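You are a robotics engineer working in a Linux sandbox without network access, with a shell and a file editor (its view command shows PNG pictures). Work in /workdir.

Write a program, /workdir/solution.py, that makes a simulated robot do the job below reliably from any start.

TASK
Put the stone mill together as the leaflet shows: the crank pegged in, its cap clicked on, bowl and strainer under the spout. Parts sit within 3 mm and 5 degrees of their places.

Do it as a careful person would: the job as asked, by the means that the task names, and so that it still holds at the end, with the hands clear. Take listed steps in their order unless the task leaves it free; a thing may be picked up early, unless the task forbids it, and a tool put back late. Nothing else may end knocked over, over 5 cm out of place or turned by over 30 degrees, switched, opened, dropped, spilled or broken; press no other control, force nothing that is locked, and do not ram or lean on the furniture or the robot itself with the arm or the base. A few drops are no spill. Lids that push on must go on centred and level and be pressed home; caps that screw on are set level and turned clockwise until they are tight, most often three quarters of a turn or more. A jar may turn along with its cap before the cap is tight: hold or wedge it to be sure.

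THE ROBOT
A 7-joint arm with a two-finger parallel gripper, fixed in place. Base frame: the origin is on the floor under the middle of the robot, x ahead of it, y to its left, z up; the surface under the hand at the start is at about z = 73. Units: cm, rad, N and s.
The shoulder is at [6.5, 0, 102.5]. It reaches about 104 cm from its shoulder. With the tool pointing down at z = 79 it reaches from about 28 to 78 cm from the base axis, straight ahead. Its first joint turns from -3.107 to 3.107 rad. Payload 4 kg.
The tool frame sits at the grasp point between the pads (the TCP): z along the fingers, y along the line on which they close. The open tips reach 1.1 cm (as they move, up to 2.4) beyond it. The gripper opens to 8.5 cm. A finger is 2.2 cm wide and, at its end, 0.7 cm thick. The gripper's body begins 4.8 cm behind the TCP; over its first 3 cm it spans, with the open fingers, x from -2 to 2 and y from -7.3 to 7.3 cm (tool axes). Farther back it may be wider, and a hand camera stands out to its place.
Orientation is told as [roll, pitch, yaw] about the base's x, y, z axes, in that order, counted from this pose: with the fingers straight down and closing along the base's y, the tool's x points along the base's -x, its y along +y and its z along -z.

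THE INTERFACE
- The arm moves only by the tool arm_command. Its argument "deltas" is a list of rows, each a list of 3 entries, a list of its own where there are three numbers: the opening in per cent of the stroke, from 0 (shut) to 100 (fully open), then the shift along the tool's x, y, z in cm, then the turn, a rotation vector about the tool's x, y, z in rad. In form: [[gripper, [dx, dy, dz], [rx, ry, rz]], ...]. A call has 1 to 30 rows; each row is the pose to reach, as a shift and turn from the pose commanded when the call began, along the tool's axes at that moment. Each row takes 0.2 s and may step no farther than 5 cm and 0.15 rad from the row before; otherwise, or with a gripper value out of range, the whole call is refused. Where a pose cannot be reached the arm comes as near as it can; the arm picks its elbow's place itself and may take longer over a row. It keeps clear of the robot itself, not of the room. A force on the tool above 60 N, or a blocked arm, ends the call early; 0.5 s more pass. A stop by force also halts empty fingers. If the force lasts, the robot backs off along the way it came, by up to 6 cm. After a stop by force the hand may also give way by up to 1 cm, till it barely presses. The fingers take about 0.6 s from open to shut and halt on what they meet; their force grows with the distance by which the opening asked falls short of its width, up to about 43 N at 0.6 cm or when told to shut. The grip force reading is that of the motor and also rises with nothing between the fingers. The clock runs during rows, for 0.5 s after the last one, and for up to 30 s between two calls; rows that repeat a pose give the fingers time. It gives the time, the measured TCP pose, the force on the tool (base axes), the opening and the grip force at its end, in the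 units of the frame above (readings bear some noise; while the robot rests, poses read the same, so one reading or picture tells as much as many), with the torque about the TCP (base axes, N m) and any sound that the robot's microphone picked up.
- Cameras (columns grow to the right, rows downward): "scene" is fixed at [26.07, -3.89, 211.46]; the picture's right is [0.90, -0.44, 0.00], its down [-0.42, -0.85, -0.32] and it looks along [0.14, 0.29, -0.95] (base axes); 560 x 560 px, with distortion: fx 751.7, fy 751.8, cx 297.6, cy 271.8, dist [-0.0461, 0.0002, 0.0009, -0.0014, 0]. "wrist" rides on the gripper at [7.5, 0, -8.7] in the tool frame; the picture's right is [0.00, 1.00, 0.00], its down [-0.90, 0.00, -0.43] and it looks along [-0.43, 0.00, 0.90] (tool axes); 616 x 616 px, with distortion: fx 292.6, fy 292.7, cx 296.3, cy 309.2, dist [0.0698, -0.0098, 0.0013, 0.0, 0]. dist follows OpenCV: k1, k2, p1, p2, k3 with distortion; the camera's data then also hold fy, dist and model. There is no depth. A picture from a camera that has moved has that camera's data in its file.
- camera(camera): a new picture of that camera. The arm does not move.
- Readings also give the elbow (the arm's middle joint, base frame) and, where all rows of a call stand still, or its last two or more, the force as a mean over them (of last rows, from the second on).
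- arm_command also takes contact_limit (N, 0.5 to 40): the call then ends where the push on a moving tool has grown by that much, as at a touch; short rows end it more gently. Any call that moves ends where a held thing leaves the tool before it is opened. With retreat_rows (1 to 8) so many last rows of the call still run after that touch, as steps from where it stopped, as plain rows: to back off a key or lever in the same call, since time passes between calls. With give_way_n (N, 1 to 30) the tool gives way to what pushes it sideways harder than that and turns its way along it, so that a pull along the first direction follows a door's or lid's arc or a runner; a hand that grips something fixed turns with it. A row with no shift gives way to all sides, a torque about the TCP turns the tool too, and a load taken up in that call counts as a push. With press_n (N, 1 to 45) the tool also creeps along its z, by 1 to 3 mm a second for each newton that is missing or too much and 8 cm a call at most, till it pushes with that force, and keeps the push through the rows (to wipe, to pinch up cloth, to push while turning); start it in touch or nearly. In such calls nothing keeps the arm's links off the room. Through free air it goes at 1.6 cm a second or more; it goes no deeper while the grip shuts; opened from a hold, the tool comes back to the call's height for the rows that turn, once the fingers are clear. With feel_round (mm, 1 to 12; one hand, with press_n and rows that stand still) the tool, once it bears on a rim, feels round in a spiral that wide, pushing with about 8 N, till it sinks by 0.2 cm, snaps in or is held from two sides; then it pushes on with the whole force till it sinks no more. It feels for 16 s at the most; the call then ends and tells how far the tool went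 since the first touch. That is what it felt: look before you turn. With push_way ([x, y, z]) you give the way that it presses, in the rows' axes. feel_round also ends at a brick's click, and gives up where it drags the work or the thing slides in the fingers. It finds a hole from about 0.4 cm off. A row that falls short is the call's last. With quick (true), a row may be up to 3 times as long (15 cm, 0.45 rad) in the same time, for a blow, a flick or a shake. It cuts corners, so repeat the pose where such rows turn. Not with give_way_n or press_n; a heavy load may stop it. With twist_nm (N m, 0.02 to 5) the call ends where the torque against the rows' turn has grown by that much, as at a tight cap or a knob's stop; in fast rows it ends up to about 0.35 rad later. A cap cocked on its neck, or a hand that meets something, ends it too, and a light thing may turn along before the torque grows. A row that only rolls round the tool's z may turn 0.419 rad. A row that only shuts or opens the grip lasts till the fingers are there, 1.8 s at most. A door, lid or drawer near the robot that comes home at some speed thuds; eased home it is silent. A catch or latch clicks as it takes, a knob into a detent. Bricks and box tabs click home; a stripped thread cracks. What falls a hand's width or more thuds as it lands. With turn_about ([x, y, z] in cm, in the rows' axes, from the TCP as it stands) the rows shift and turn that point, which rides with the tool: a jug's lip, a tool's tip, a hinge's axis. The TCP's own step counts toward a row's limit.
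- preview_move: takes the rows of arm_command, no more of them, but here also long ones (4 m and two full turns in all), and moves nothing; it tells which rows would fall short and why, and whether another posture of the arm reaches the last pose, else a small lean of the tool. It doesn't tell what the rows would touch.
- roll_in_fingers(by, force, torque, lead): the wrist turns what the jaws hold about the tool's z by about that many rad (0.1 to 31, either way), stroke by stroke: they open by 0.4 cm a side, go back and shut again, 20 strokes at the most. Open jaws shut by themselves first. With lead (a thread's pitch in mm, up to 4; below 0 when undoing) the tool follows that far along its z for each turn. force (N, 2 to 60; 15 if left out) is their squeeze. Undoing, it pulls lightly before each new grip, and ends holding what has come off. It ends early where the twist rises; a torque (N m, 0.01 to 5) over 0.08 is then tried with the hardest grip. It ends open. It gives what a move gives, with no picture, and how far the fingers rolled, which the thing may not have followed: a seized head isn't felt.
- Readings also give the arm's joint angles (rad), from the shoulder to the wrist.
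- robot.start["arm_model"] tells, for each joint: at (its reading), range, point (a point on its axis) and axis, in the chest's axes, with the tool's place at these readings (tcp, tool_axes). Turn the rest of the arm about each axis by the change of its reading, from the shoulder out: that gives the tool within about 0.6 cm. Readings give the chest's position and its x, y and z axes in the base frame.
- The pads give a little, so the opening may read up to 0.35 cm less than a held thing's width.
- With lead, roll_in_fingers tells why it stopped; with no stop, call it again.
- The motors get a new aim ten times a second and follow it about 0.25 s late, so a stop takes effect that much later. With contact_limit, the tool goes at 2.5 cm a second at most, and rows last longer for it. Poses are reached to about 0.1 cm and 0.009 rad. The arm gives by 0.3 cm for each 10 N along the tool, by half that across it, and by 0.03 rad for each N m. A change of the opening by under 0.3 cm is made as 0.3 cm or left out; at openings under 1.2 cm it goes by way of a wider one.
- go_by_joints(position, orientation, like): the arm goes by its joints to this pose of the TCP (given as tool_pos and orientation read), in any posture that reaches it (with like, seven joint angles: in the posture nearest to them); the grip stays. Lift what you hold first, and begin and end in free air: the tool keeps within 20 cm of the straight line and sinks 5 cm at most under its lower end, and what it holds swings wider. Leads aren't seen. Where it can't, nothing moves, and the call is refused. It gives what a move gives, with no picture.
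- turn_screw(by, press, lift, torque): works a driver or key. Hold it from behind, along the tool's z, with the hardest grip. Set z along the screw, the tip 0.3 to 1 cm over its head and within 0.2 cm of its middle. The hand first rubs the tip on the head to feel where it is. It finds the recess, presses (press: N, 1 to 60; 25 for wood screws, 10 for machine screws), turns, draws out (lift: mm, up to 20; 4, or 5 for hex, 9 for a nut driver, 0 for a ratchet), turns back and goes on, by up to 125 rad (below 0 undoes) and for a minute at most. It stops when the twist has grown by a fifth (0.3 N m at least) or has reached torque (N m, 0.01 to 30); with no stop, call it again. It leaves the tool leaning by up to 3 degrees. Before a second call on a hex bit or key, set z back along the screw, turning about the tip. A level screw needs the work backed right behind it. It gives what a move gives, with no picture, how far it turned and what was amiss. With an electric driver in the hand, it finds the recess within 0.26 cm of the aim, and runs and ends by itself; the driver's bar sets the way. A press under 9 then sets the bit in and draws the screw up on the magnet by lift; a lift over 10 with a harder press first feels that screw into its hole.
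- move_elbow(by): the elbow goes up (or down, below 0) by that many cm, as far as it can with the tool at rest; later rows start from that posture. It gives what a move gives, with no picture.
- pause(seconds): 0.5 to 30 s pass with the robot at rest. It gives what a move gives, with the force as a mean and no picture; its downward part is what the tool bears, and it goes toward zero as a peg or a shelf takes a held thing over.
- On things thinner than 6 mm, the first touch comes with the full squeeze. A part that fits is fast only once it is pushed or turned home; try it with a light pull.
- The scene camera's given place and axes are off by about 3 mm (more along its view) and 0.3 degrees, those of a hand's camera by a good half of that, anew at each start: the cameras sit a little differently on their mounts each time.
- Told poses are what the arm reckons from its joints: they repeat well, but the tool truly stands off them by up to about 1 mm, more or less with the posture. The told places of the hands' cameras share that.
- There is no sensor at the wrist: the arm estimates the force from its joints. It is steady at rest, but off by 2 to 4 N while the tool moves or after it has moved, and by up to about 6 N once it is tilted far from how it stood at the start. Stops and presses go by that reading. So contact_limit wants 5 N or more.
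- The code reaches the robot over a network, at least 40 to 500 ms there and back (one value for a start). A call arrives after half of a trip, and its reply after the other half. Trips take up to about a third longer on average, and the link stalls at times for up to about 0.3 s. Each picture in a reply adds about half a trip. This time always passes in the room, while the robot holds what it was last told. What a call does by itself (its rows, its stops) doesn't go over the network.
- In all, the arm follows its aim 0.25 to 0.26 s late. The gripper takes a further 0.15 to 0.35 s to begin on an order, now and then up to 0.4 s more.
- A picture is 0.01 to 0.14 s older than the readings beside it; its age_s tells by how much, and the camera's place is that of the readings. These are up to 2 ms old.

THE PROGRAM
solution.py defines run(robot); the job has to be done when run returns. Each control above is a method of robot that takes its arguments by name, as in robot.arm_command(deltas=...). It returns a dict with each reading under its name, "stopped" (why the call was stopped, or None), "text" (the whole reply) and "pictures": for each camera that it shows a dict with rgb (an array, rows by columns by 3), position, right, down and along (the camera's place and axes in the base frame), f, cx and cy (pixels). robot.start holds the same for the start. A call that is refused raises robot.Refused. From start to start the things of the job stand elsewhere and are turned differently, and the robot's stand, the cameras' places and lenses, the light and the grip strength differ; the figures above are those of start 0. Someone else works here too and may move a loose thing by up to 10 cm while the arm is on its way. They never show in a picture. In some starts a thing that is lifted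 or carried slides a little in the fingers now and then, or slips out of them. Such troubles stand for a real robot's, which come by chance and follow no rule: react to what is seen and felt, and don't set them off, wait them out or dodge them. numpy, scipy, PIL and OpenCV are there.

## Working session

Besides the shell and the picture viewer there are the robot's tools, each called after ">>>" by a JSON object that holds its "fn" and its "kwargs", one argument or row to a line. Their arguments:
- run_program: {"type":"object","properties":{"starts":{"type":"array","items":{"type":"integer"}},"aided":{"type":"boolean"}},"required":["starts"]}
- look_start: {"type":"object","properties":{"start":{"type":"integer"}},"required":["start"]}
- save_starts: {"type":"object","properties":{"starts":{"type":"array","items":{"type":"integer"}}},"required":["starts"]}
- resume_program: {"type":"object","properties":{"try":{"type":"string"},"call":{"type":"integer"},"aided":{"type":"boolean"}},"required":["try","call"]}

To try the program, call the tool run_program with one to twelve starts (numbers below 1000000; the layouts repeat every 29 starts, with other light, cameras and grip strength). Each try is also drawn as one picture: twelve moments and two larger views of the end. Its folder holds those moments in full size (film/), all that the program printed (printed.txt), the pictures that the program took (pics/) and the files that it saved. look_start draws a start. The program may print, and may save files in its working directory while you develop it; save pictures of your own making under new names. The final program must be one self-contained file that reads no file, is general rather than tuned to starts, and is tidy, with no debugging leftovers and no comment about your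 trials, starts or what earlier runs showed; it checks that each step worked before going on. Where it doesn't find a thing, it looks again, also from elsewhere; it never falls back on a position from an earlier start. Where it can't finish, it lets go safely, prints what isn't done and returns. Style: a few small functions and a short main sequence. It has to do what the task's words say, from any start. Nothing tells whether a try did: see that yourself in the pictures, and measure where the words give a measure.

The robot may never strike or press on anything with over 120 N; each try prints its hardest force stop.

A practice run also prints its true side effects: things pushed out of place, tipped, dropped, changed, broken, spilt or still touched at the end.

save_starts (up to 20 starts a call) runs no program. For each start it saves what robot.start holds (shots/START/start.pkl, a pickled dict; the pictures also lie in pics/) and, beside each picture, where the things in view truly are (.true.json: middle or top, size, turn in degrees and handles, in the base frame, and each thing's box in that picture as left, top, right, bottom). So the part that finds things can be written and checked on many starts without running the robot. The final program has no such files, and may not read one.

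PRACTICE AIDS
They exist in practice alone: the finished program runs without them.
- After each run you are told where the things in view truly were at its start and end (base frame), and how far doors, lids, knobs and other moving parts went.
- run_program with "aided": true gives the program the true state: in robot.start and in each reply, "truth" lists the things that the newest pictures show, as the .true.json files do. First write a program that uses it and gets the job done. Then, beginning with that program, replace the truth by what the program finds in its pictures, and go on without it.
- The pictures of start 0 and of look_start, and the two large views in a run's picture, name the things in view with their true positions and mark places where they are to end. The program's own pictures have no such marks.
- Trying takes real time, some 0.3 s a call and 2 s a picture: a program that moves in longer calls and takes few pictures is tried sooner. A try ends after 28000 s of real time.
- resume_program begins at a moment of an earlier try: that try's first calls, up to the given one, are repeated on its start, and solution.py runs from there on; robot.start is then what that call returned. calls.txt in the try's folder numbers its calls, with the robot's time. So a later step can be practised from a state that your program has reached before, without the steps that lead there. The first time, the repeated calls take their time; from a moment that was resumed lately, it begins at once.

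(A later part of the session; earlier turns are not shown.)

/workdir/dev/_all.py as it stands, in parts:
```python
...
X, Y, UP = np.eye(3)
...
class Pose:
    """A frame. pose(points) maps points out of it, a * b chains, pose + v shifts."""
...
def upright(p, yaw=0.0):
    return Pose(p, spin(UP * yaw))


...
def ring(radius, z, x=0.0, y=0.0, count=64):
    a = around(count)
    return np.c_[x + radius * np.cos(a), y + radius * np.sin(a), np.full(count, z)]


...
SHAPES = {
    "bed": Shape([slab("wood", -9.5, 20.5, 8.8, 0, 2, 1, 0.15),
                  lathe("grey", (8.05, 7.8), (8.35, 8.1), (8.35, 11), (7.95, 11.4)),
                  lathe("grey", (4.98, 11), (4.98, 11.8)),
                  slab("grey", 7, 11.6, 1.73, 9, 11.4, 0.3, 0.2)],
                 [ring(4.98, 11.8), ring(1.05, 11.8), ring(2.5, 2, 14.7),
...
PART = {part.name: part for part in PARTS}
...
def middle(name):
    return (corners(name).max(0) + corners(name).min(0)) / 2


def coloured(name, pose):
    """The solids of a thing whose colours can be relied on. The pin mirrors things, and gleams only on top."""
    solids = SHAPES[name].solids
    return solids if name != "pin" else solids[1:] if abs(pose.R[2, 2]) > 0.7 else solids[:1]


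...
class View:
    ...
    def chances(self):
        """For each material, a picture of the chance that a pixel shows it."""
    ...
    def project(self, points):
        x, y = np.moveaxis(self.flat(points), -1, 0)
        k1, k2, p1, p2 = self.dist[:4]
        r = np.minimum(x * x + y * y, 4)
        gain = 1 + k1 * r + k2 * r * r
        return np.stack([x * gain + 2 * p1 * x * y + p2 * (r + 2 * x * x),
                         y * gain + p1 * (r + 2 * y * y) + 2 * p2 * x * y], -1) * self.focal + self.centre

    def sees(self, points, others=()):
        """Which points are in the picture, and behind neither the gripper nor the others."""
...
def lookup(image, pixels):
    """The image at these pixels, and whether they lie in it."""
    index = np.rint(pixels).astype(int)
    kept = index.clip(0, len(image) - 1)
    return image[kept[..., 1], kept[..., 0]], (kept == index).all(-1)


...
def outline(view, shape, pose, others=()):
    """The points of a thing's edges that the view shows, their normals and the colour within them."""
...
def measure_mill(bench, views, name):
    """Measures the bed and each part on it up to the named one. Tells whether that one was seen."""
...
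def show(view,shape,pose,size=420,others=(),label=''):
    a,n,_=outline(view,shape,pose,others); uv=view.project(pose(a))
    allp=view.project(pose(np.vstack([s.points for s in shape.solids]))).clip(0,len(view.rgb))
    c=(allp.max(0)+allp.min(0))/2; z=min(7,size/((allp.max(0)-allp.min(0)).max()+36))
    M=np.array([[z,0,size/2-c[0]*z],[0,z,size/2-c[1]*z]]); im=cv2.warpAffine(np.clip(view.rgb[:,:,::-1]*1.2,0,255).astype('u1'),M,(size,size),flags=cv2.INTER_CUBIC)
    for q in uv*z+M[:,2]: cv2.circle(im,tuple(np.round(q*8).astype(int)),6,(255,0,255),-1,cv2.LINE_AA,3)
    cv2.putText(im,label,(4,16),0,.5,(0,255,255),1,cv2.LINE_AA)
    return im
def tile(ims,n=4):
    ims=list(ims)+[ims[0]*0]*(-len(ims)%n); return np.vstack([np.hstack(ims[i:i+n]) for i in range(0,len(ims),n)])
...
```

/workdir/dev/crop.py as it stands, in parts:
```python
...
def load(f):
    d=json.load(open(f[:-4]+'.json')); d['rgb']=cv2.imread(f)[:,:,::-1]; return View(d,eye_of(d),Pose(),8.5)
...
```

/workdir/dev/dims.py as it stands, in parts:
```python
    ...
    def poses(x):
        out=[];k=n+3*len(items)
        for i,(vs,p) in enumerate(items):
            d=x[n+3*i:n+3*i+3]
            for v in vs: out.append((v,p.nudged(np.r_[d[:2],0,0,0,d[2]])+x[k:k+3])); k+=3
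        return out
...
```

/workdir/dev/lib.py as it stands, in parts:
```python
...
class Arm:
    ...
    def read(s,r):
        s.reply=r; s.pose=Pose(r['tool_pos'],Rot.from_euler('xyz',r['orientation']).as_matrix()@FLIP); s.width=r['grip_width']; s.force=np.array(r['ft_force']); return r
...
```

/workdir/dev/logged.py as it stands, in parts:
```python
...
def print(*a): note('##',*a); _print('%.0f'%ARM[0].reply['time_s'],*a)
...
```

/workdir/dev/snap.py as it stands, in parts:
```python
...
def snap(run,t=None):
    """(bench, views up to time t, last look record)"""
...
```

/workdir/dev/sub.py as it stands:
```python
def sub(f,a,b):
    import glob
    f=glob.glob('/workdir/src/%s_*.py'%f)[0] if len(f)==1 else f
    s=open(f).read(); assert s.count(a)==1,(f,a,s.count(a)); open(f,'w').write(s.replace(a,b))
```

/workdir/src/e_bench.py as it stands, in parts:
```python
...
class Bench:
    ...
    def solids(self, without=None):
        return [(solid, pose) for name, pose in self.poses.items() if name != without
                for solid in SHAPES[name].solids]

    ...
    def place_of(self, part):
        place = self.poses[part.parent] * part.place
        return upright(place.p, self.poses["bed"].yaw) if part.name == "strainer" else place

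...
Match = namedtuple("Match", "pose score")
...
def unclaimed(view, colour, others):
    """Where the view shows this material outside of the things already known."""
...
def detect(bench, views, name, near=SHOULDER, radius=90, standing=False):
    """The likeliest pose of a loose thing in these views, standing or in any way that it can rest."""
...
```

```bash
cd /workdir; cat dev/build.sh dev/logged.py dev/inject.py dev/snap.py dev/t19.py dev/sub.py dev/lg.sh; ls; ls dev
```

```text
#!/bin/bash
cd /workdir; cat src/*.py dev/draw.py dev/logged.py > solution.py
if [ -n "$1" ]; then cat dev/inject.py >> solution.py; echo "$1" >> solution.py; fi
python3 -m py_compile solution.py


import time as _time
SHORT={'mill bed':'bed','bronze bush':'bush','pivot pin':'pin','upper millstone':'stone','crank arm':'crank','locking peg':'peg','crank spindle':'spindle','crank grip':'grip','bean hopper':'hopper','soy milk bowl':'bowl','strainer':'strainer','spindle cap':'cap','peg block':'block'}
LIMIT=1100; TRACE=[]; LOG=[]; IMS=[]; TRUE={}; ARM=[]; VIEWS=[]
def note(*a): LOG.append('%5.0f '%(ARM[0].reply['time_s'] if ARM else 0)+' '.join(('%.2f'%x if isinstance(x,float) else str(x)) for x in a))
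def terr(n,pose):
    t=TRUE.get(n)
    if not t or pose is None: return ''
    return 'err %s tilt %d'%(pose(middle(n))-t['centre'],t['tilt'])+(' yaw %.0f'%np.degrees(wrap(pose.yaw-np.radians(t['yaw']))) if n not in ROUND else '')
KNOWN=('time_s','tool_pos','orientation','ft_force','ft_torque','grip_width','gripper_force','joint angles','elbow','chest position','chest axes',"joints allow a turn about the tool's z of",'truth','mean force','stops so far')
_note=Arm.note
def anote(self,reply):
    ARM[:]=[self]; self.reply=reply
    odd=[re.sub(r'(\d\.\d\d)\d+',r'\1',l)[:150] for l in reply['text'].split('\n') if l and not l.startswith(KNOWN) and 'picture' not in l and '.png' not in l]
    odd=[l.replace('the force on the tool changed by as much as was asked','contact').split('; the commanded')[0] for l in odd]
    if odd and reply['time_s']>0: note('    !',odd,'F',np.array(reply['ft_force']),'z %.1f'%reply['tool_pos'][2],'w',reply['grip_width'])
    TRACE.append('%d %.1f %s F %s T %s w %.2f %s'%(len(TRACE),reply['time_s'],np.array(reply['tool_pos']),np.array(reply['ft_force']),np.array(reply['ft_torque']),reply['grip_width'],odd or '')+' q %s'%np.array(reply['joint angles']))
    if reply['time_s']>LIMIT: raise Failure('dev time limit')
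    _note(self,reply)
Arm.note=anote
class Spy:
    def __init__(s,r): s.r=r
    def __getattr__(s,k): return getattr(s.r,k)
    def camera(s,**k):
        reply=s.r.camera(**k)
        for t in reply.get('truth') or []:
            if t['name'] in SHORT: TRUE[SHORT[t['name']]]=t
        return reply
def wrapfn(name,after):
    f=globals()[name]
    def g(*a,**k):
        r=f(*a,**k); after(r,*a,**k); return r
    globals()[name]=g
def pic(view,n,pose,bench,label):
    if pose is not None: IMS.append(show(view,SHAPES[n],pose,220,bench.solids(without=n),'%s %s %.0f'%(label,n,ARM[0].reply['time_s'])))
LAST={}
wrapfn('judge',lambda r,views,n,*a,**k: LAST.__setitem__(n,max(r.score,LAST.get(n,0))))
def score(n): return 's%.2f'%LAST.pop(n,-1)
def nearest(views,pose): return min(views,key=lambda v:np.linalg.norm(v.project(pose.p)-[300,220]))
def a_detect(r,bench,views,n,*a,**k):
    LAST.clear()
    if r.score<.6 or len(views)!=5 or r.pose.tilt>.05: note('detect',n,r.pose,r.score,terr(n,r.pose)); r.pose and pic(nearest(views,r.pose),n,r.pose,bench,'det')
wrapfn('detect',a_detect)
def a_refit(r,bench,views,n,pose,shift):
    if not STOCK and len(views)==1 and shift==.5 and (r.score>.45 or LAST.get('v') is not views): LAST.clear(); LAST['v']=views; note('  hover',n,r.pose,r.score,'moved %.2f'%apart(n,pose,r.pose),terr(n,r.pose)); pic(views[0],n,r.pose,bench,'hov')
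wrapfn('refit',a_refit)
STOCK=[]; _stock=take_stock
def take_stock(bench,views,but=None):
    STOCK.append(1); _stock(bench,views,but); STOCK.clear(); LAST.clear()
    if bench.lost: note('  stock: lost',[(n,terr(n,bench.poses[n])) for n in bench.lost])
wrapfn('make_plan',lambda r,bench,part: note('plan',part.name,r.cost,'lean %.0f'%np.degrees(np.pi-(r.pose*r.grasp).tilt),'w',r.width,'target',r.target,'shift',r.shift,'q',np.array(ARM[0].reply['joint angles'])))
def a_take(r,arm,part,plan): note('  took',part.name,'w',arm.width,'short %.2f'%(arm.pose.p-(plan.pose*plan.grasp).p)[2]); LAST['held']=arm.held
wrapfn('take',a_take)
def a_held(r,arm,bench,view,part):
    d=LAST.get('held',arm.held); LAST['held']=arm.held; n=part.name
    note('  held',n,score(n),'slid',arm.held(UP*part.tips)-d(UP*part.tips),np.degrees(turn_of(arm.held.R@d.R.T)).round(1),'misfit',np.array(misfit(bench,part)) if part.parent in bench.poses else '',terr(n,bench.poses[n])); pic(view,n,bench.poses[n],bench,'held')
wrapfn('measure_held',a_held)
MILL=[]
def a_mill(r,bench,view,n): MILL.append(n+' '+score(n)+(' '+terr(n,bench.poses[n]) if TRUE else ''))
wrapfn('measure_mill',a_mill)
_aim=aim
def aim(*a):
    try: return _aim(*a)
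    finally: note('    mill',' | '.join(MILL)); MILL.clear()
wrapfn('push_in',lambda r,arm,bench,part,goal: note('  pushed',part.name,r,'left %.2f'%((goal.p-arm.pose.p)@bench.poses[part.parent].R@part.way),'F',np.array(arm.reply['ft_force'])))
def a_place(r,bench,views,part):
    n=part.name; old=bench.poses[n]; bench.poses[n]=r.pose; note('  in_place',n,r.score,'misfit',np.array(misfit(bench,part)),terr(n,r.pose),' | '.join(MILL)); bench.poses[n]=old; MILL.clear(); LAST.clear(); pic(nearest(views,r.pose),n,r.pose,bench,'in')
wrapfn('in_place',a_place)
wrapfn('review',lambda r,arm,bench: note('  reviewed; to do',[p.name for p in bench.to_do()][:3],bench.lost))
wrapfn('click_cap',lambda r,arm: note('  clicked',arm.clicked))
_raise=Arm.raise_elbow
def araise(self):
    q=self.reply['joint angles']; p=self.pose; _raise(self)
    if q is not self.reply['joint angles']: note('  elbow',np.array(q),np.array(self.reply['joint angles']),self.pose.p-p.p)
Arm.raise_elbow=araise
def rel():
    if not TRUE: return ''
    b=TRUE['bed']; y=np.radians(b['yaw']); o=upright(np.array(b['centre'])-5.5*heading(y),y).inv()
    return 'true %s y%.0f pin t%d'%(o(TRUE['stone']['centre'])[:2],np.degrees(wrap(np.radians(TRUE['stone']['yaw'])-y)),min(TRUE['pin']['tilt'],180-TRUE['pin']['tilt']))
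def a_steer(r,arm,bench): note('  steered',np.array(misfit(bench,PART['stone'])),rel(),' | '.join(MILL)); MILL.clear()
wrapfn('steer_stone',a_steer); wrapfn('centre_stone',a_steer)
import pickle as _pickle
BENCH=[]; LOOKS=[]
_binit=Bench.__init__
def binit(self): _binit(self); BENCH[:]=[self]
Bench.__init__=binit
def flat(p): return p and (p.p,p.R)
_picture=Arm.picture
def apicture(self):
    r=_picture(self); b=BENCH[0]
    LOOKS.append(dict(t=self.reply['time_s'],tool=flat(self.pose),width=self.width,held=flat(self.held),poses={n:flat(p) for n,p in b.poses.items()},seats=[p.name for p in PARTS if p.name in b.mounted],site=flat(b.site),true=dict(TRUE)))
    return r
Arm.picture=apicture
_print=print
def print(*a): note('##',*a); _print('%.0f'%ARM[0].reply['time_s'],*a)
_run=run
def run(robot):
    t0=_time.process_time()
    try: _run(Spy(robot))
    finally:
        note('cpu',_time.process_time()-t0)
        b=BENCH[0]; _pickle.dump(dict(looks=LOOKS,mount=flat(ARM[0].mount),table=flat(b.table),half=b.half_length,azimuth=b.azimuth,ground=b.ground.astype('f2'),poses={n:flat(p) for n,p in b.poses.items()}),open('looks.pkl','wb'))
        open('trace.txt','w').write('\n'.join(TRACE)+'\n')
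        open('log.txt','w').write('\n'.join(LOG)+'\n')
        for k in range(0,len(IMS),40): cv2.imwrite('dbg%d.png'%(k//40),tile(IMS[k:k+40],8))
_insert=insert
def insert(arm,bench,part):
    todo=DROP.get(part.name)
    if not todo: return _insert(arm,bench,part)
    how=DROP.pop(part.name); relief=bench.relief(without=part.name)
    if how[0]=='board':     # lay it along the bed's board, this far from it
        rest=resting_poses(part.name)[how[2]]; bed=bench.poses['bed']; side=np.sign(bed.inv()(SHOULDER)[1])
        half=np.abs(rest(corners(part.name))[:,1]).max(); best=None
        spots=[bed([x,side*(8.8+half+2.0),0]) for x in range(-4,16,2)]; spots.sort(key=lambda s:-sum(map_at(relief.gaps(TABLE+.3),s+bed.R@X*d-bed.R@Y*-side*2).clip(None,4) for d in (-4,0,4)))
        for spot in spots:
            ts=[e for yaw in (0,np.pi) for e in equivalents(part.name,upright([*spot[:2],TABLE],bed.yaw+yaw)*rest,True)]
            best=cheapest(Plan(effort(bench,relief,t*arm.held.inv()+UP*2.2,arm.width,2),t) for t in ts)
            if best.pose: break
        note('inject: board',best.pose)
        t=best.pose+bed.R@Y*-side*(2.0-how[1])
        travel(arm,bench,t*arm.held.inv()+UP*2.2,part.name); arm.grip(arm.width+1); bench.poses[part.name]=t
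        raise Trouble('injected lay')
    h,lean=how; spot=free_spots(bench,relief,arm.pose.p)[0]
    travel(arm,bench,hand(spot+UP*(h+4),to_polar(Pose(spot))[1]+(spot[0]*7%2-1),np.radians(lean)),part.name)
    arm.grip(OPEN); bench.poses[part.name]=Pose(spot)
    raise Trouble('injected drop')
from data import *
def snap(run,t=None):
    """(bench, views up to time t, last look record)"""
    D=pickle.load(open(f'/workdir/runs/{run}/looks.pkl','rb')); files=sorted(glob.glob(f'/workdir/runs/{run}/pics/*_wrist.png'),key=lambda f:int(os.path.basename(f).split('_')[0]))[1:]
    L=[(l,f) for l,f in zip(D['looks'],files) if t is None or l['t']<=t+.6]
    b=Bench(); b.table=Pose(*D['table']); b.half_length=D['half']; b.azimuth=D['azimuth']; b.ground=D['ground'].astype('f4'); l=L[-1][0]
    b.poses={n:Pose(*p) for n,p in l['poses'].items()}; b.mounted|=set(l.get('seats',())); b.site=Pose(*l['site']) if 'site' in l else b.poses.get('bed')
    def view(k):
        l,f=L[k]; d=json.load(open(f[:-4]+'.json')); d['rgb']=cv2.imread(f)[:,:,::-1]
        return View(d,Pose(*l['tool']),Pose(*D['mount']),l['width'])
    return b,view,l
from snap import *
ims=[]
for run,t0,t1,c in (('026_start50',209,260,[63.8,8.6,73.5]),('026_start49',192,240,[39.7,48.8,85.3])):
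    D=pickle.load(open(f'/workdir/runs/{run}/looks.pkl','rb'))
    b,view,l=snap(run,t1); ks=[k for k,x in enumerate(D['looks']) if t0<=x['t']<=t1]
    n=0
    for k in ks:
        v=view(k)
        if v.sees(np.array([c]))[0] and n<5:
            n+=1; p=v.project(np.array([c]))[0]; z=4 if run[-1]=='0' else 2.2
            M=np.array([[z,0,130-p[0]*z],[0,z,130-p[1]*z]]); ims.append(cv2.warpAffine(np.clip(v.rgb[:,:,::-1]*1.2,0,255).astype('u1'),M,(260,260),flags=cv2.INTER_CUBIC))
    ims+= [ims[0]*0]*(5-n)
    V=[view(k) for k in ks[:3]]; t=time.time(); m=detect(b,V,'pin',np.array(c),22); print(m,m.pose(middle('pin')),time.time()-t)
cv2.imwrite('/workdir/pics/p.png',tile(ims,5))
def sub(f,a,b):
    import glob
    f=glob.glob('/workdir/src/%s_*.py'%f)[0] if len(f)==1 else f
    s=open(f).read(); assert s.count(a)==1,(f,a,s.count(a)); open(f,'w').write(s.replace(a,b))
#!/bin/bash
# lg.sh RUN T0 T1 [regex]
awk -v a=$2 -v b=$3 '$1>=a && $1<=b' /workdir/runs/$1/log.txt | grep -E "${4:-.}" | sed -E 's/ +/ /g; s/tilt 0 //g; s/yaw -?0( |$)//g; s/0\.([0-9])/.\1/g; s/stopped in row/row/; s/the tool went since the first touch/went/' | cut -c1-${W:-210}
__pycache__
dev
pics
runs
shots
solution.py
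src
start0
_all.py
aided.py
base0.py
build.sh
cam.py
colours.pkl
crop.py
data.py
dims.py
dims2.py
draw.py
env.py
errs.py
good.txt
inject.py
lg.sh
lib.py
logged.py
m1.py
m2.py
mont.py
ov.py
ov2.py
pr.sh
reg.py
snap.py
sub.py
surveyonly.py
t1.py
t10.py
t11.py
t12.py
t13.py
t14.py
t15.py
t16.py
t17.py
t18.py
t19.py
t2.py
t20.py
t21.py
t3.py
t4.py
t5.py
t6.py
t7.py
t8.py
t9.py
truth.py
verdict.py
vis0.py
```

```bash
cd /workdir && ls runs | tail -20 && cat dev/data.py dev/env.py dev/draw.py dev/t21.py && W=200 dev/lg.sh 028_start54 100 330 | head -60
```

```text
024_start8
025_start40
025_start42
025_start43
025_start44
025_start45
025_start46
025_start47
025_start48
026_start44
026_start47
026_start49
026_start50
026_start51
026_start52
026_start53
026_start54
027_start54
028_start54
resume.py
from env import *
from cam import start
from truth import SHORT
NOMINAL_MOUNT = Pose([7.54, 0, -8.82], [[0, -0.903, -0.4297], [1, 0, 0], [0, -0.4297, 0.903]])
def tp(t,n):
    yaw=np.radians(t['yaw']); return upright(np.array([*t['centre'][:2],t['foot_top_z'][0]])-{'bed':5.5,'strainer':1.5}.get(n,0)*heading(yaw),yaw)
def eye_of(c): return Pose(c['position'],spin(turn_of(np.array([c["right"], c["down"], c["along"]]).T)))
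def survey_data(s):
    L=pickle.load(open(f'/workdir/runs/008_start{s}/log.pkl','rb')); w=L[0][1]; m=calibrate([l[0] for l in L[:3]],NOMINAL_MOUNT,w)
    T={n:tp(t,n) for n,t in truth(s).items() if n in SHAPES}
    for l in L[:5]:
        for t in l[6] or []:
            n=SHORT.get(t['name'])
            if n in SHAPES: T[n]=tp(t,n)
    return [View(l[0],eye_of(l[0])*NOMINAL_MOUNT.inv(),m,w) for l in L],T
import glob,sys,pickle,os,time,json
sys.path.insert(0,'/workdir/dev')
exec(compile(''.join(open(f).read() for f in sorted(glob.glob('/workdir/src/*.py')))+open('/workdir/dev/draw.py').read(),'/workdir/dev/_all.py','exec'))
open('/workdir/dev/_all.py','w').write(''.join(open(f).read() for f in sorted(glob.glob('/workdir/src/*.py')))+open('/workdir/dev/draw.py').read())
from truth import truth
def show(view,shape,pose,size=420,others=(),label=''):
    a,n,_=outline(view,shape,pose,others); uv=view.project(pose(a))
    allp=view.project(pose(np.vstack([s.points for s in shape.solids]))).clip(0,len(view.rgb))
    c=(allp.max(0)+allp.min(0))/2; z=min(7,size/((allp.max(0)-allp.min(0)).max()+36))
    M=np.array([[z,0,size/2-c[0]*z],[0,z,size/2-c[1]*z]]); im=cv2.warpAffine(np.clip(view.rgb[:,:,::-1]*1.2,0,255).astype('u1'),M,(size,size),flags=cv2.INTER_CUBIC)
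    for q in uv*z+M[:,2]: cv2.circle(im,tuple(np.round(q*8).astype(int)),6,(255,0,255),-1,cv2.LINE_AA,3)
    cv2.putText(im,label,(4,16),0,.5,(0,255,255),1,cv2.LINE_AA)
    return im
def tile(ims,n=4):
    ims=list(ims)+[ims[0]*0]*(-len(ims)%n); return np.vstack([np.hstack(ims[i:i+n]) for i in range(0,len(ims),n)])
Pose.__repr__=lambda s:'(%.2f %.2f %.2f yaw %.1f tilt %.1f)'%(*s.p,np.degrees(s.yaw),np.degrees(s.tilt))
np.set_printoptions(precision=2,suppress=True,linewidth=170)
from snap import *
run,t,name=sys.argv[1],float(sys.argv[2]),sys.argv[3]
b,view,l=snap(run,t); v=view(-1); pose=b.poses[name]; others=b.solids(without=name)
m=refit(b,[v],name,pose,.5); print(m,in_sight(v,name,pose,others),colour_match([v],name,m.pose,others),colour_match([v],name,pose,others))
cv2.imwrite('/workdir/pics/p.png',np.hstack([np.clip(v.rgb[:,:,::-1],0,255).astype('u1'),show(v,SHAPES[name],m.pose,616,others)]))
 101 held bush s.75 slid [-.12 -.02 -.03] [ .1 -.3 0. ] misfit [3.33 .2 0. ] err [ .11 -.07 -.03] tilt 179
 101 mill bed s.86 err [ .16 -.01 -.05] | bed s.85 err [ .15 -.02 -.05] 
 103 held bush s.74 slid [-.01 -.01 .01] [.1 .2 0. ] misfit [1.9 .08 0. ] err [ .07 -.01 -.05] tilt 179
 103 mill bed s.82 err [ .15 -.01 -.07] 
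 108 ! ['row 8: contact'] F [ .5 -1.1 1.1] z 88.5 w 1.96
 110 held bush s.83 slid [-.03 .02 -.03] [-0. 0. -0.] misfit [.01 .02 0. ] err [ .05 -.06 -.06] tilt 180
 110 pushed bush True left -.02 F [-1.1 -1. 5.9]
 116 in_place bush .89 misfit [-.25 .12 0. ] err [ .09 -.15 -.32] tilt 180 bed s.87 err [ .17 .01 -.07] 
 116 plan pin .01 lean 0 w 1.00 target None shift None q [ .86 .78 .17 1.11 -.12 1.26 -.02]
 124 hover pin (27.66 4.50 73.32 yaw 65.5 tilt .1) .73 moved .12 err [ .06 0. -.08] tilt 0
 131 took pin w 1.01 short .01
 140 ## pin: injected drop
 152 detect pin (5.59 33.69 84.65 yaw 18.0 tilt 89.8) .39 err [ .89 14.5 11.15] tilt 90
 152 in_place pin .51 misfit [.57 .01 0. ] err [ 1. 22.61 12.57] tilt 90 bed s.69 err [ .18 -.05 -.1 ] | bush s.75 err [ .22 -.09 -.11] tilt 180
 174 detect pin (51.24 33.83 84.71 yaw -178.4 tilt 89.8) .57 err [ 1.56 14.48 11.21] tilt 90
 174 in_place pin .49 misfit [.51 .03 0. ] err [ 1. 22.6 12.52] tilt 90 bed s.74 err [ .2 -.04 -.08] | bush s.76 err [ .23 -.09 -.09] tilt 180
 196 in_place bush .86 misfit [-.06 .02 .01] err [ .17 -.06 -.1 ] tilt 180 bed s.91 err [ .18 -.02 -.03] 
 196 reviewed; to do ['pin', 'stone', 'crank'] set()
 196 plan pin 3.45 lean 27 w 1.00 target (47.00 19.00 73.01 yaw 135.0 tilt .0) shift None q [ .94 .16 .13 1.97 -.04 .58 .04]
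 204 hover pin (46.81 33.55 84.71 yaw 96.5 tilt 9.1) .26 moved .23 err [ 1.5 14.69 11.21] tilt 90
 204 plan pin 3.62 lean 27 w 1.00 target (47.00 19.00 73.01 yaw 135.0 tilt .0) shift None q [ .53 .91 .19 1. -.49 1.58 -.14]
 207 hover pin (47.72 33.83 84.75 yaw 91.3 tilt 9.5) .23 moved .04 err [ 2.42 14.72 11.23] tilt 90
 207 plan pin 3.53 lean 27 w 1.00 target (47.00 19.00 73.01 yaw -45.0 tilt .0) shift None q [ .52 .9 .21 1.02 -.53 1.55 -.21]
 210 hover pin (46.83 33.78 84.73 yaw -87.1 tilt 9.1) .23 moved .03 err [ 1.53 14.78 11.23] tilt 90
 210 ## pin: it is not where it was
 225 detect pin (47.59 33.61 84.64 yaw 154.7 tilt 89.9) .30 err [-1.95 15.33 11.14] tilt 90
 225 in_place pin .42 misfit [-.18 .09 .01] err [ .91 22.57 11.87] tilt 90 bed s.81 err [ .16 -.04 -.04] | bush s.76 err [ .18 -.11 -.06] tilt 180
 247 detect pin (51.88 35.65 84.76 yaw -48.4 tilt 89.9) .63 err [ 5.75 14.83 11.27] tilt 90
 247 in_place pin .46 misfit [.51 .05 0. ] err [ .98 22.54 12.54] tilt 90 bed s.79 err [ .17 -.03 -.04] | bush s.74 err [ .19 -.1 -.06] tilt 180
 270 in_place bush .85 misfit [-.11 .07 0. ] err [ .22 -.05 -.17] tilt 180 bed s.93 err [ .18 -.02 -.05] 
 270 reviewed; to do ['pin', 'stone', 'crank'] set()
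 270 plan pin 3.12 lean 52 w 1.00 target (47.00 19.00 73.01 yaw -157.5 tilt .0) shift None q [ 1. .15 .21 1.98 -.08 .58 .09]
 280 hover pin (51.92 35.58 84.75 yaw -56.2 tilt 89.9) .55 moved .20 err [ 5.87 14.82 11.25] tilt 90
 280 hover pin (52.09 35.38 84.75 yaw -54.2 tilt 89.9) .48 moved .57 err [ 6.05 14.63 11.25] tilt 90
 288 ## pin: the fingers did not close on it
 306 detect pin (5.81 34.04 84.77 yaw 164.2 tilt 89.9) .28 err [ 1.11 14.81 11.27] tilt 90
 306 in_place pin .52 misfit [.73 0. 0. ] err [ .99 22.59 12.76] tilt 90 bed s.88 err [ .18 -.04 -.06] | bush s.82 err [ .2 -.11 -.07] tilt 180
 329 detect pin (54.84 32.14 84.81 yaw -58.3 tilt 9.1) .45 err [ 5.91 14.72 11.31] tilt 90
 329 in_place pin .43 misfit [.44 .01 0. ] err [ 1.01 22.61 12.47] tilt 90 bed s.82 err [ .19 -.04 -.05] | bush s.80 err [ .21 -.1 -.07] tilt 180
```

```bash
cd /workdir/dev && cat > t19.py <<'EOF'
from snap import *
ims=[]
CASES=(('026_start50',209,260,[63.8,8.6,73.5]),('026_start49',192,240,[39.7,48.8,85.3]),('028_start54',150,260,[47.5,19.1,73.5]))
for run,t0,t1,c in CASES:
    D=pickle.load(open(f'/workdir/runs/{run}/looks.pkl','rb'))
    b,view,l=snap(run,t1); ks=[k for k,x in enumerate(D['looks']) if t0<=x['t']<=t1]
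    n=0; row=[]; row2=[]
    for k in ks:
        v=view(k)
        if v.sees(np.array([c]))[0] and n<6:
            n+=1; p=v.project(np.array([c]))[0]; z=4 if run[-1]!='9' else 2.2
            M=np.array([[z,0,110-p[0]*z],[0,z,110-p[1]*z]]); row.append(cv2.warpAffine(np.clip(v.rgb[:,:,::-1]*1.2,0,255).astype('u1'),M,(220,220),flags=cv2.INTER_CUBIC))
            row2.append(cv2.warpAffine(np.dstack([v.chances['steel']*255]*3).clip(0,255).astype('u1'),M,(220,220),flags=cv2.INTER_NEAREST))
    ims+=row+[row[0]*0]*(6-n)+row2+[row[0]*0]*(6-n)
cv2.imwrite('/workdir/pics/p.png',tile(ims,6))
EOF
OMP_NUM_THREADS=1 python3 t19.py
```

```text
(no output)
```

View /workdir/pics/p.png

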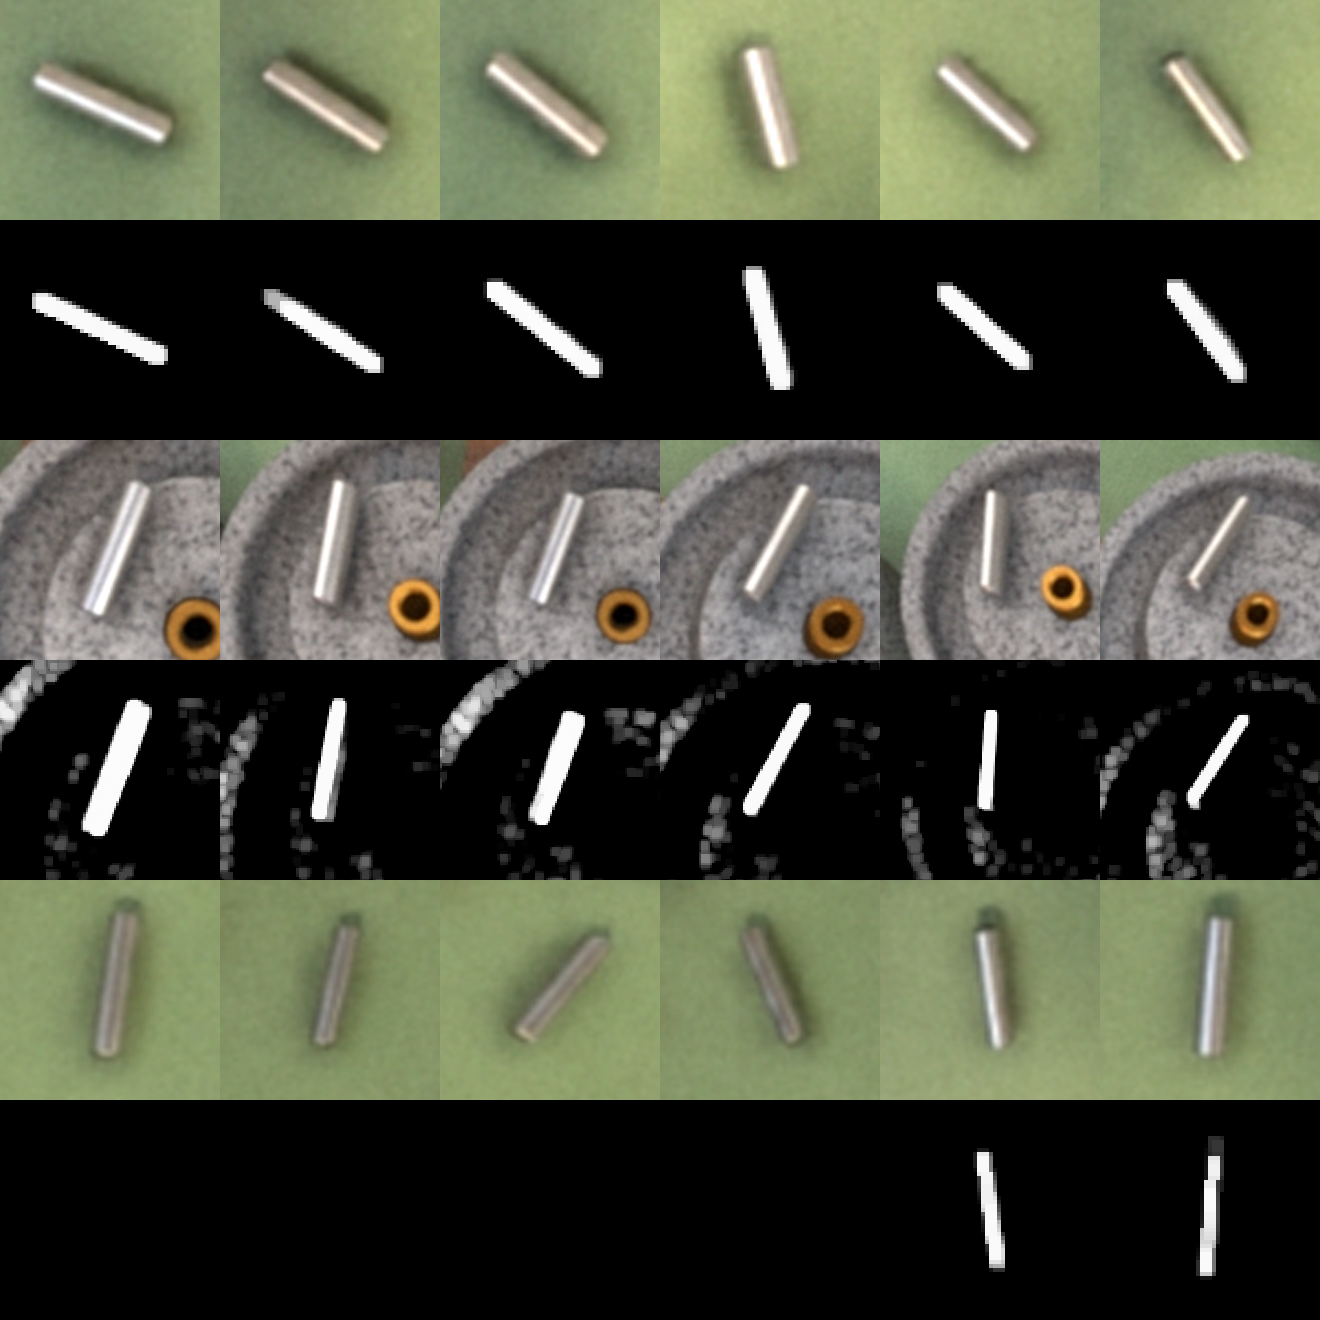

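```bash
cd /workdir/dev && cat good.txt; cat reg.py; cat > t22.py <<'EOF'
from snap import *
ims=[];ims2=[]
for run in open('good.txt').read().split()+['028_start54']:
    D=pickle.load(open(f'/workdir/runs/{run}/looks.pkl','rb')); L=D['looks']
    b,view,l=snap(run)
    out={0:[],1:[]}
    for k,x in enumerate(L):
        s=x.get('seats',())
        if 'bush' not in s or 'stone' in s or x['held'] is not None: continue
        P={n:Pose(*p) for n,p in x['poses'].items()}
        inside=np.linalg.norm(P['pin'](middle('pin'))-P['bush'](middle('bush')))<2 and run!='028_start54'
        v=view(k); mouth=upright(P['bush'](middle('bush')))(ring(.3,1.1,count=8))
        if not v.sees(mouth).all() or np.linalg.norm((v.eye.p-mouth[0])[:2])>25 or np.linalg.norm((P['stone'].p-mouth[0])[:2])<6: continue
        d=lookup(v.chances['dark'],v.project(mouth))[0].mean(); out[int(inside)].append(d)
        if len(out[int(inside)])<3 or run=='028_start54' and k%6==0:
            p=v.project(mouth).mean(0); z=3; M=np.array([[z,0,60-p[0]*z],[0,z,80-p[1]*z]]); im=cv2.warpAffine(np.clip(v.rgb[:,:,::-1]*1.2,0,255).astype('u1'),M,(120,140),flags=cv2.INTER_CUBIC)
            cv2.putText(im,'%.2f'%d,(2,12),0,.4,(0,255,255)); (ims if inside else ims2).append(im)
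    print(run,np.array(out[0])[:20],np.array(out[1]))
cv2.imwrite('/workdir/pics/p.png',tile(ims[:30]+ims2[-20:],10))
EOF
OMP_NUM_THREADS=1 python3 t22.py
```

```text
022_start62 022_start64 022_start65 025_start40 025_start42 025_start43 025_start44 025_start45 025_start46 025_start48 026_start52 026_start53 026_start54
"""reg.py [-p part,part] RUN...: redo hover / held / in_place measurements of recorded runs; compare scores with the logged ones."""
from snap import *
import re as _re, collections
from multiprocessing import Pool
args=sys.argv[1:]; only=None
if args[0]=='-p': only=args[1].split(','); args=args[2:]
def one(run):
    cv2.setNumThreads(1); out=[]
    D=pickle.load(open(f'/workdir/runs/{run}/looks.pkl','rb')); ts=[round(l['t']) for l in D['looks']]; done=set()
    for line in open(f'/workdir/runs/{run}/log.txt'):
        w=line.split()
        if '##' in line and 'put together' not in line: break
        if w[1] not in ('hover','held','in_place') or (only and w[2] not in only): continue
        t=int(w[0]); kind,n=w[1:3]
        ks=[k for k,x in enumerate(ts) if x==t]
        if not ks or (t,kind) in done: continue
        done.add((t,kind)); b,view,l=snap(run,D['looks'][ks[-1]]['t']-.59); v=view(ks[-1]); part=PART[n]
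        if kind=='hover': m=refit(b,[v],n,b.poses[n],.5); old=float(line.split(')')[1].split()[0])
        elif kind=='in_place':
            if n in b.mounted: continue
            m=in_place(b,[v],part); old=float(w[3])
        else:
            class A: held=Pose(*l['held'])
            G=measure_held.__globals__; j=G['judge']; S=[]
            G['judge']=lambda *a,**k: (S.append(j(*a,**k)),S[-1])[1]
            measure_held(A,b,v,part); G['judge']=j; m=Match(b.poses[n],max(s.score for s in S)); old=float(w[3][1:])
        T=l['true']; e=np.nan
        if n in T:
            bias=b.poses['bed'](middle('bed'))-T['bed']['centre'] if kind!='hover' and 'bed' in T else 0
            e=np.linalg.norm(m.pose(middle(n))-T[n]['centre']-bias)
        out.append((kind,n,run[-2:],t,old,m.score,e))
    return out
R=[r for o in Pool(2).map(one,args) for r in o]; G=collections.defaultdict(list)
for r in R: G[r[1],r[0]].append(r)
for (n,k),rs in sorted(G.items()):
    a=np.array([r[4:] for r in rs]); worst=min(rs,key=lambda r:r[5]); we=max(rs,key=lambda r:np.nan_to_num(r[6]))
    print('%-9s %-8s n%3d old %.2f/%.2f new %.2f/%.2f (%s@%d) err %.2f/%.2f (%s@%d)'%(n,k,len(rs),a[:,0].min(),np.median(a[:,0]),a[:,1].min(),np.median(a[:,1]),worst[2],worst[3],np.nanmedian(a[:,2]),np.nanmax(a[:,2]),we[2],we[3]))
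022_start62 [] [0.56]
022_start64 [] [0.69]
022_start65 [] [0.49]
025_start40 [] [0.69]
025_start42 [] [0.32]
025_start43 [] [0.26]
025_start44 [] [0.68 0.5  0.63 0.48 0.54 0.38 0.52 0.4  0.75 0.49 0.51 0.49 0.45 0.52 0.77 0.54 0.49 0.46 0.48 0.44 0.76 0.51 0.59 0.44 0.54 0.51 0.67 0.56 0.6  0.42 0.47 0.45 0.8
 0.5  0.62 0.4  0.45]
025_start45 [] [0.21]
025_start46 [] [0.56]
025_start48 [] [0.68]
026_start52 [] [0.4]
026_start53 [] [0.48 0.18 0.1  0.14 0.46 0.01]
026_start54 [] [0.56]
028_start54 [1.   1.   1.   1.   1.   1.   1.   1.   1.   1.   1.   1.   1.   1.   1.   1.   1.   0.62 1.   1.  ] []
```

View /workdir/pics/p.png

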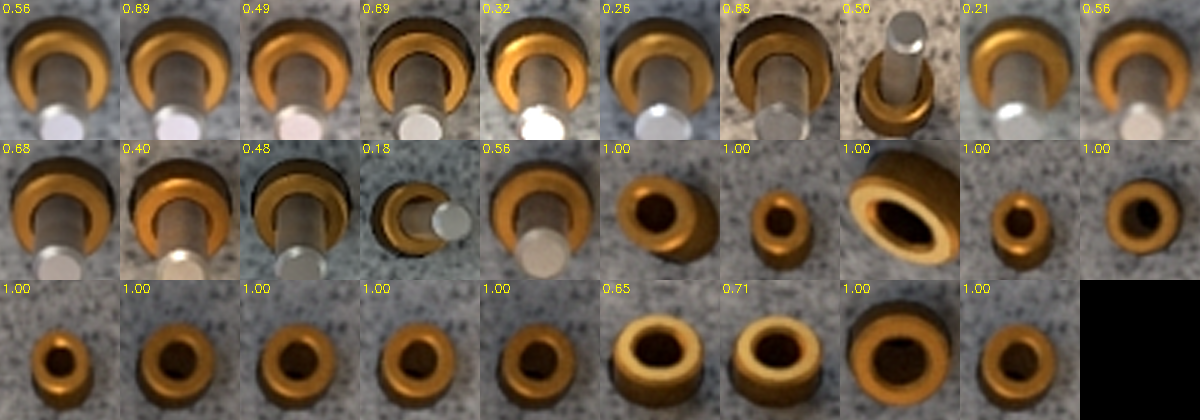

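```bash
cd /workdir/dev && sed -i 's|d=lookup(v.chances\[.dark.\],v.project(mouth))\[0\].mean()|ax=upright(P["bush"](middle("bush")))(UP*np.linspace(1.5,3.1,17)[:,None]); d=np.sort(lookup(v.chances["bronze"]+v.chances["red"]+v.chances["wood"]*0,v.project(ax))[0])[-4:].mean()|' t22.py && OMP_NUM_THREADS=1 python3 t22.py
```

```text
022_start62 [] [0.14]
022_start64 [] [0.05]
022_start65 [] [0.07]
025_start40 [] [0.09]
025_start42 [] [0.16]
025_start43 [] [0.18]
025_start44 [] [0.13 0.1  0.13 0.05 0.01 0.   0.11 0.13 0.16 0.1  0.01 0.   0.14 0.12 0.16 0.14 0.03 0.   0.12 0.1  0.14 0.14 0.01 0.   0.16 0.14 0.16 0.05 0.01 0.   0.1  0.12 0.21
 0.09 0.01 0.   0.14]
025_start45 [] [0.03]
025_start46 [] [0.13]
025_start48 [] [0.16]
026_start52 [] [0.08]
026_start53 [] [0.17 0.1  0.22 0.03 0.05 0.05]
026_start54 [] [0.07]
028_start54 [0.97 0.97 0.98 0.98 0.98 0.98 0.28 0.1  0.27 0.98 0.99 0.98 0.98 0.98 0.99 0.97 0.98 0.96 0.98 0.99] []
```

```bash
cd /workdir/dev && python3 - <<'EOF'
from sub import sub
sub('c','''        chances["steel"] = cv2.dilate(chances["grey"] * np.float32(-4 * darker - 0.8).clip(0, 1), np.ones((3, 3)))
''','''        stony = np.percentile(bright[chances["grey"] >= 0.5 * chances["grey"].max()], 90)
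        gleam = cv2.dilate(chances["grey"] * (7 * (bright - stony) - 0.5).clip(0, 1), np.ones((3, 3)))
        chances["steel"] = np.maximum(chances["grey"], 2 * gleam)
''')
EOF
cat > t23.py <<'EOF'
from snap import *
ims=[]
for run,t0,t1 in (('026_start49',192,240),('028_start54',150,260)):
    D=pickle.load(open(f'/workdir/runs/{run}/looks.pkl','rb'))
    b,view,l=snap(run,t1); ks=[k for k,x in enumerate(D['looks']) if t0<=x['t']<=t1]; c=b.poses['bed'](UP*11.8+X*2); n=0
    for k in ks:
        v=view(k)
        if v.sees(np.array([c]))[0] and n<6:
            n+=1; p=v.project(np.array([c]))[0]; z=np.linalg.norm(v.eye.p-c)/30
            M=np.array([[z,0,110-p[0]*z],[0,z,110-p[1]*z]]); ims.append(cv2.warpAffine(np.clip(v.rgb[:,:,::-1]*1.2,0,255).astype('u1'),M,(220,220),flags=cv2.INTER_CUBIC))
            ims.append(cv2.warpAffine(np.dstack([(v.chances['steel']-1)*255]*3).clip(0,255).astype('u1'),M,(220,220),flags=cv2.INTER_NEAREST))
cv2.imwrite('/workdir/pics/p.png',tile(ims,6))
EOF
OMP_NUM_THREADS=1 python3 t23.py
```

```text
(no output)
```

View /workdir/pics/p.png

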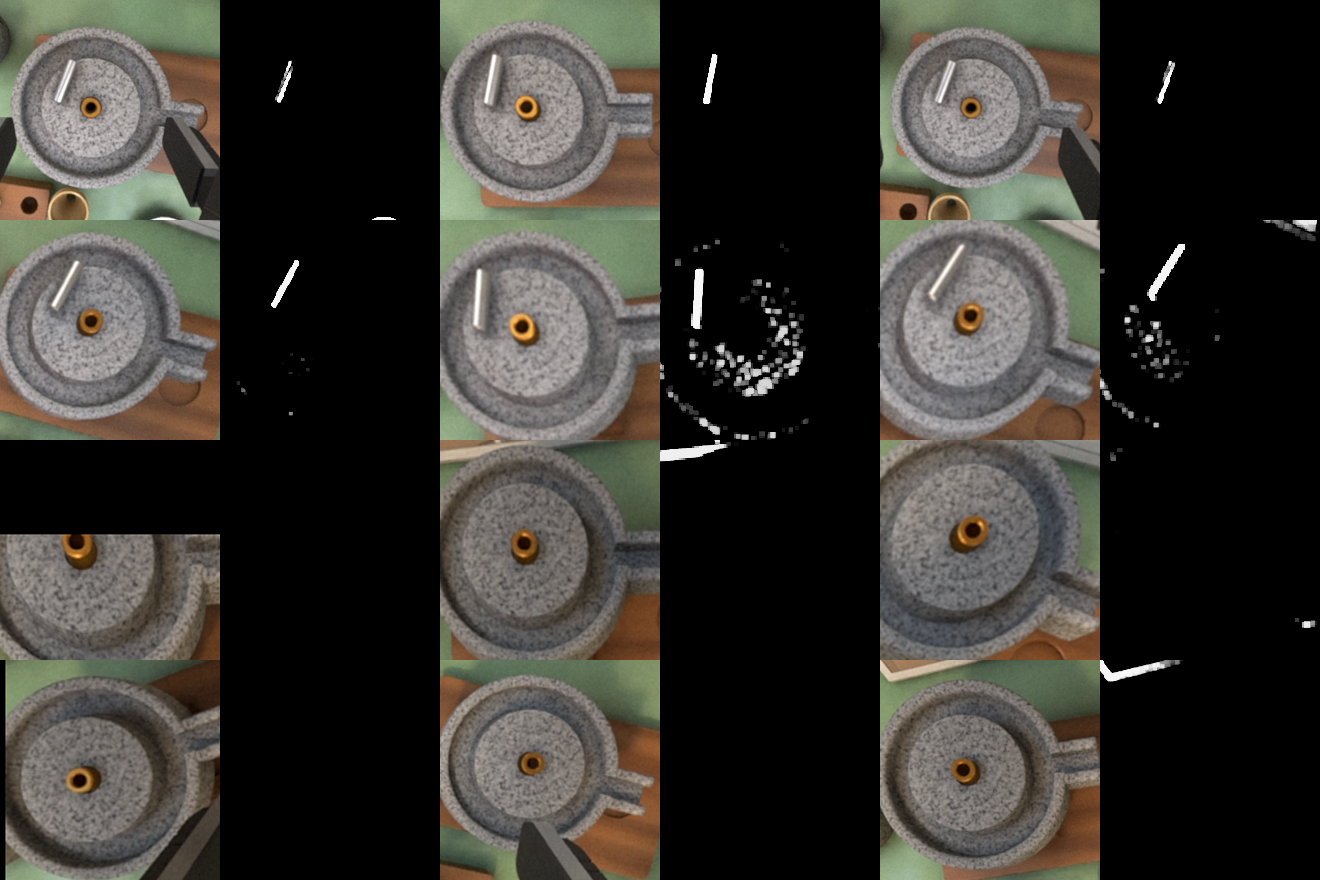

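```bash
cd /workdir/dev && python3 - <<'EOF'
from sub import sub
sub('c','''        gleam = cv2.dilate(chances["grey"] * (7 * (bright - stony) - 0.5).clip(0, 1), np.ones((3, 3)))
        chances["steel"] = np.maximum(chances["grey"], 2 * gleam)
''','''        chances["gleam"] = cv2.dilate(chances["grey"] * (7 * (bright - stony) - 0.7).clip(0, 1), np.ones((3, 3)))
        chances["steel"] = chances["grey"]
''')
sub('e','''    """Where the view shows this material outside of the things already known."""
    chance = view.chances[colour].copy()
    for solid, pose in others:
        if solid.colour == colour:
            pixels = view.project(pose(solid.points)).astype(np.int32)
            cv2.fillConvexPoly(chance, cv2.convexHull(pixels), 0)
    return chance
''','''    """Where the view shows this material outside of the things already known. On stone, steel shows by its gleam."""
    chance = view.chances[colour].copy()
    for solid, pose in others:
        if solid.colour == ("grey" if colour == "steel" else colour):
            pixels = view.project(pose(solid.points)).astype(np.int32)
            cv2.fillConvexPoly(chance, cv2.convexHull(pixels), 0)
    return np.maximum(chance, view.chances["gleam"]) if colour == "steel" else chance
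''')
sub('e','''        points, normals, colours = outline(view, shape, pose, others)
        for solid in coloured(name, pose):
''','''        points, normals, colours = outline(view, shape, pose, others)
        chances = {**view.chances, "steel": unclaimed(view, "steel", others)} if name == "pin" else view.chances
        for solid in coloured(name, pose):
''')
sub('e','''extend(lookup(view.chances[solid.colour], view.project(inner))[0])''','''extend(lookup(chances[solid.colour], view.project(inner))[0])''')
sub('e','''extend(lookup(view.chances[colour], pixels - 2 * outward)[0])''','''extend(lookup(chances[colour], pixels - 2 * outward)[0])''')
sub('g','''def in_place(bench, views, part):
    """Fits a part in its place, which it may fall short of."""
    measure_mill(bench, views, part.parent)
    place = bench.place_of(part)
''','''def bush_is_empty(bench, views):
    """Whether bronze shows where the pin would hide it."""
    axis = bench.place_of(PART["pin"])(UP * np.linspace(2.6, 4.2, 17)[:, None])
    return any(np.sort(lookup(view.chances["bronze"], view.project(axis))[0])[-4] > 0.8 for view in views)


def in_place(bench, views, part):
    """Fits a part in its place, which it may fall short of."""
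    measure_mill(bench, views, part.parent)
    place = bench.place_of(part)
    if part.name == "pin" and bush_is_empty(bench, views):
        return Match(place, 0.0)
''')
EOF
cat > t19.py <<'EOF'
from snap import *
ims=[]
CASES=(('026_start50',209,260,[63.8,8.6,73.5]),('026_start49',192,240,[39.7,48.8,85.3]),('028_start54',141,200,[47.5,19.1,73.5]))
for run,t0,t1,c in CASES:
    D=pickle.load(open(f'/workdir/runs/{run}/looks.pkl','rb'))
    b,view,l=snap(run,t1); ks=[k for k,x in enumerate(D['looks']) if t0<=x['t']<=t1]; b.poses['pin']=Pose([0,0,0])
    V=[view(k) for k in ks[:8]]
    for vs,a in ((V[:3],(np.array(c),22)),(V,())):
        t=time.time(); m=detect(b,vs,'pin',*a); print(run,len(vs),m,m.pose(middle('pin'))-c,'%.1fs'%(time.time()-t),bush_is_empty(b,vs))
        ims+=[show(v,SHAPES['pin'],m.pose,200,b.solids(without='pin')) for v in vs[:3]]
cv2.imwrite('/workdir/pics/p.png',tile(ims,6))
EOF
OMP_NUM_THREADS=1 python3 t19.py; grep -n "place_of\|bush" ../src/e_bench.py | head
```

```text
026_start50 3 Match(pose=(64.76 10.92 73.48 yaw 69.6 tilt 90.0), score=0.4675324675324675) [ 0.12  0.29 -0.02] 2.3s False
026_start50 8 Match(pose=(62.97 6.80 73.42 yaw 68.7 tilt 89.9), score=0.4541284403669725) [ 0.06  0.21 -0.08] 5.6s True
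026_start49 3 Match(pose=(37.86 47.79 85.38 yaw 21.7 tilt 89.9), score=0.3358098417520523) [ 0.15 -0.06  0.08] 1.6s True
026_start49 8 Match(pose=(33.84 26.05 75.63 yaw 57.3 tilt 90.1), score=0.45414847161572053) [ -6.78 -24.75  -9.68] 6.5s True
028_start54 3 Match(pose=(49.53 20.12 73.49 yaw -153.6 tilt 89.8), score=0.44226115585392356) [ 0.06  0.04 -0.01] 2.0s True
028_start54 8 Match(pose=(45.67 18.18 73.54 yaw -155.8 tilt 90.1), score=0.5896144299893765) [0.16 0.03 0.03] 8.0s True
77:    def place_of(self, part):
```

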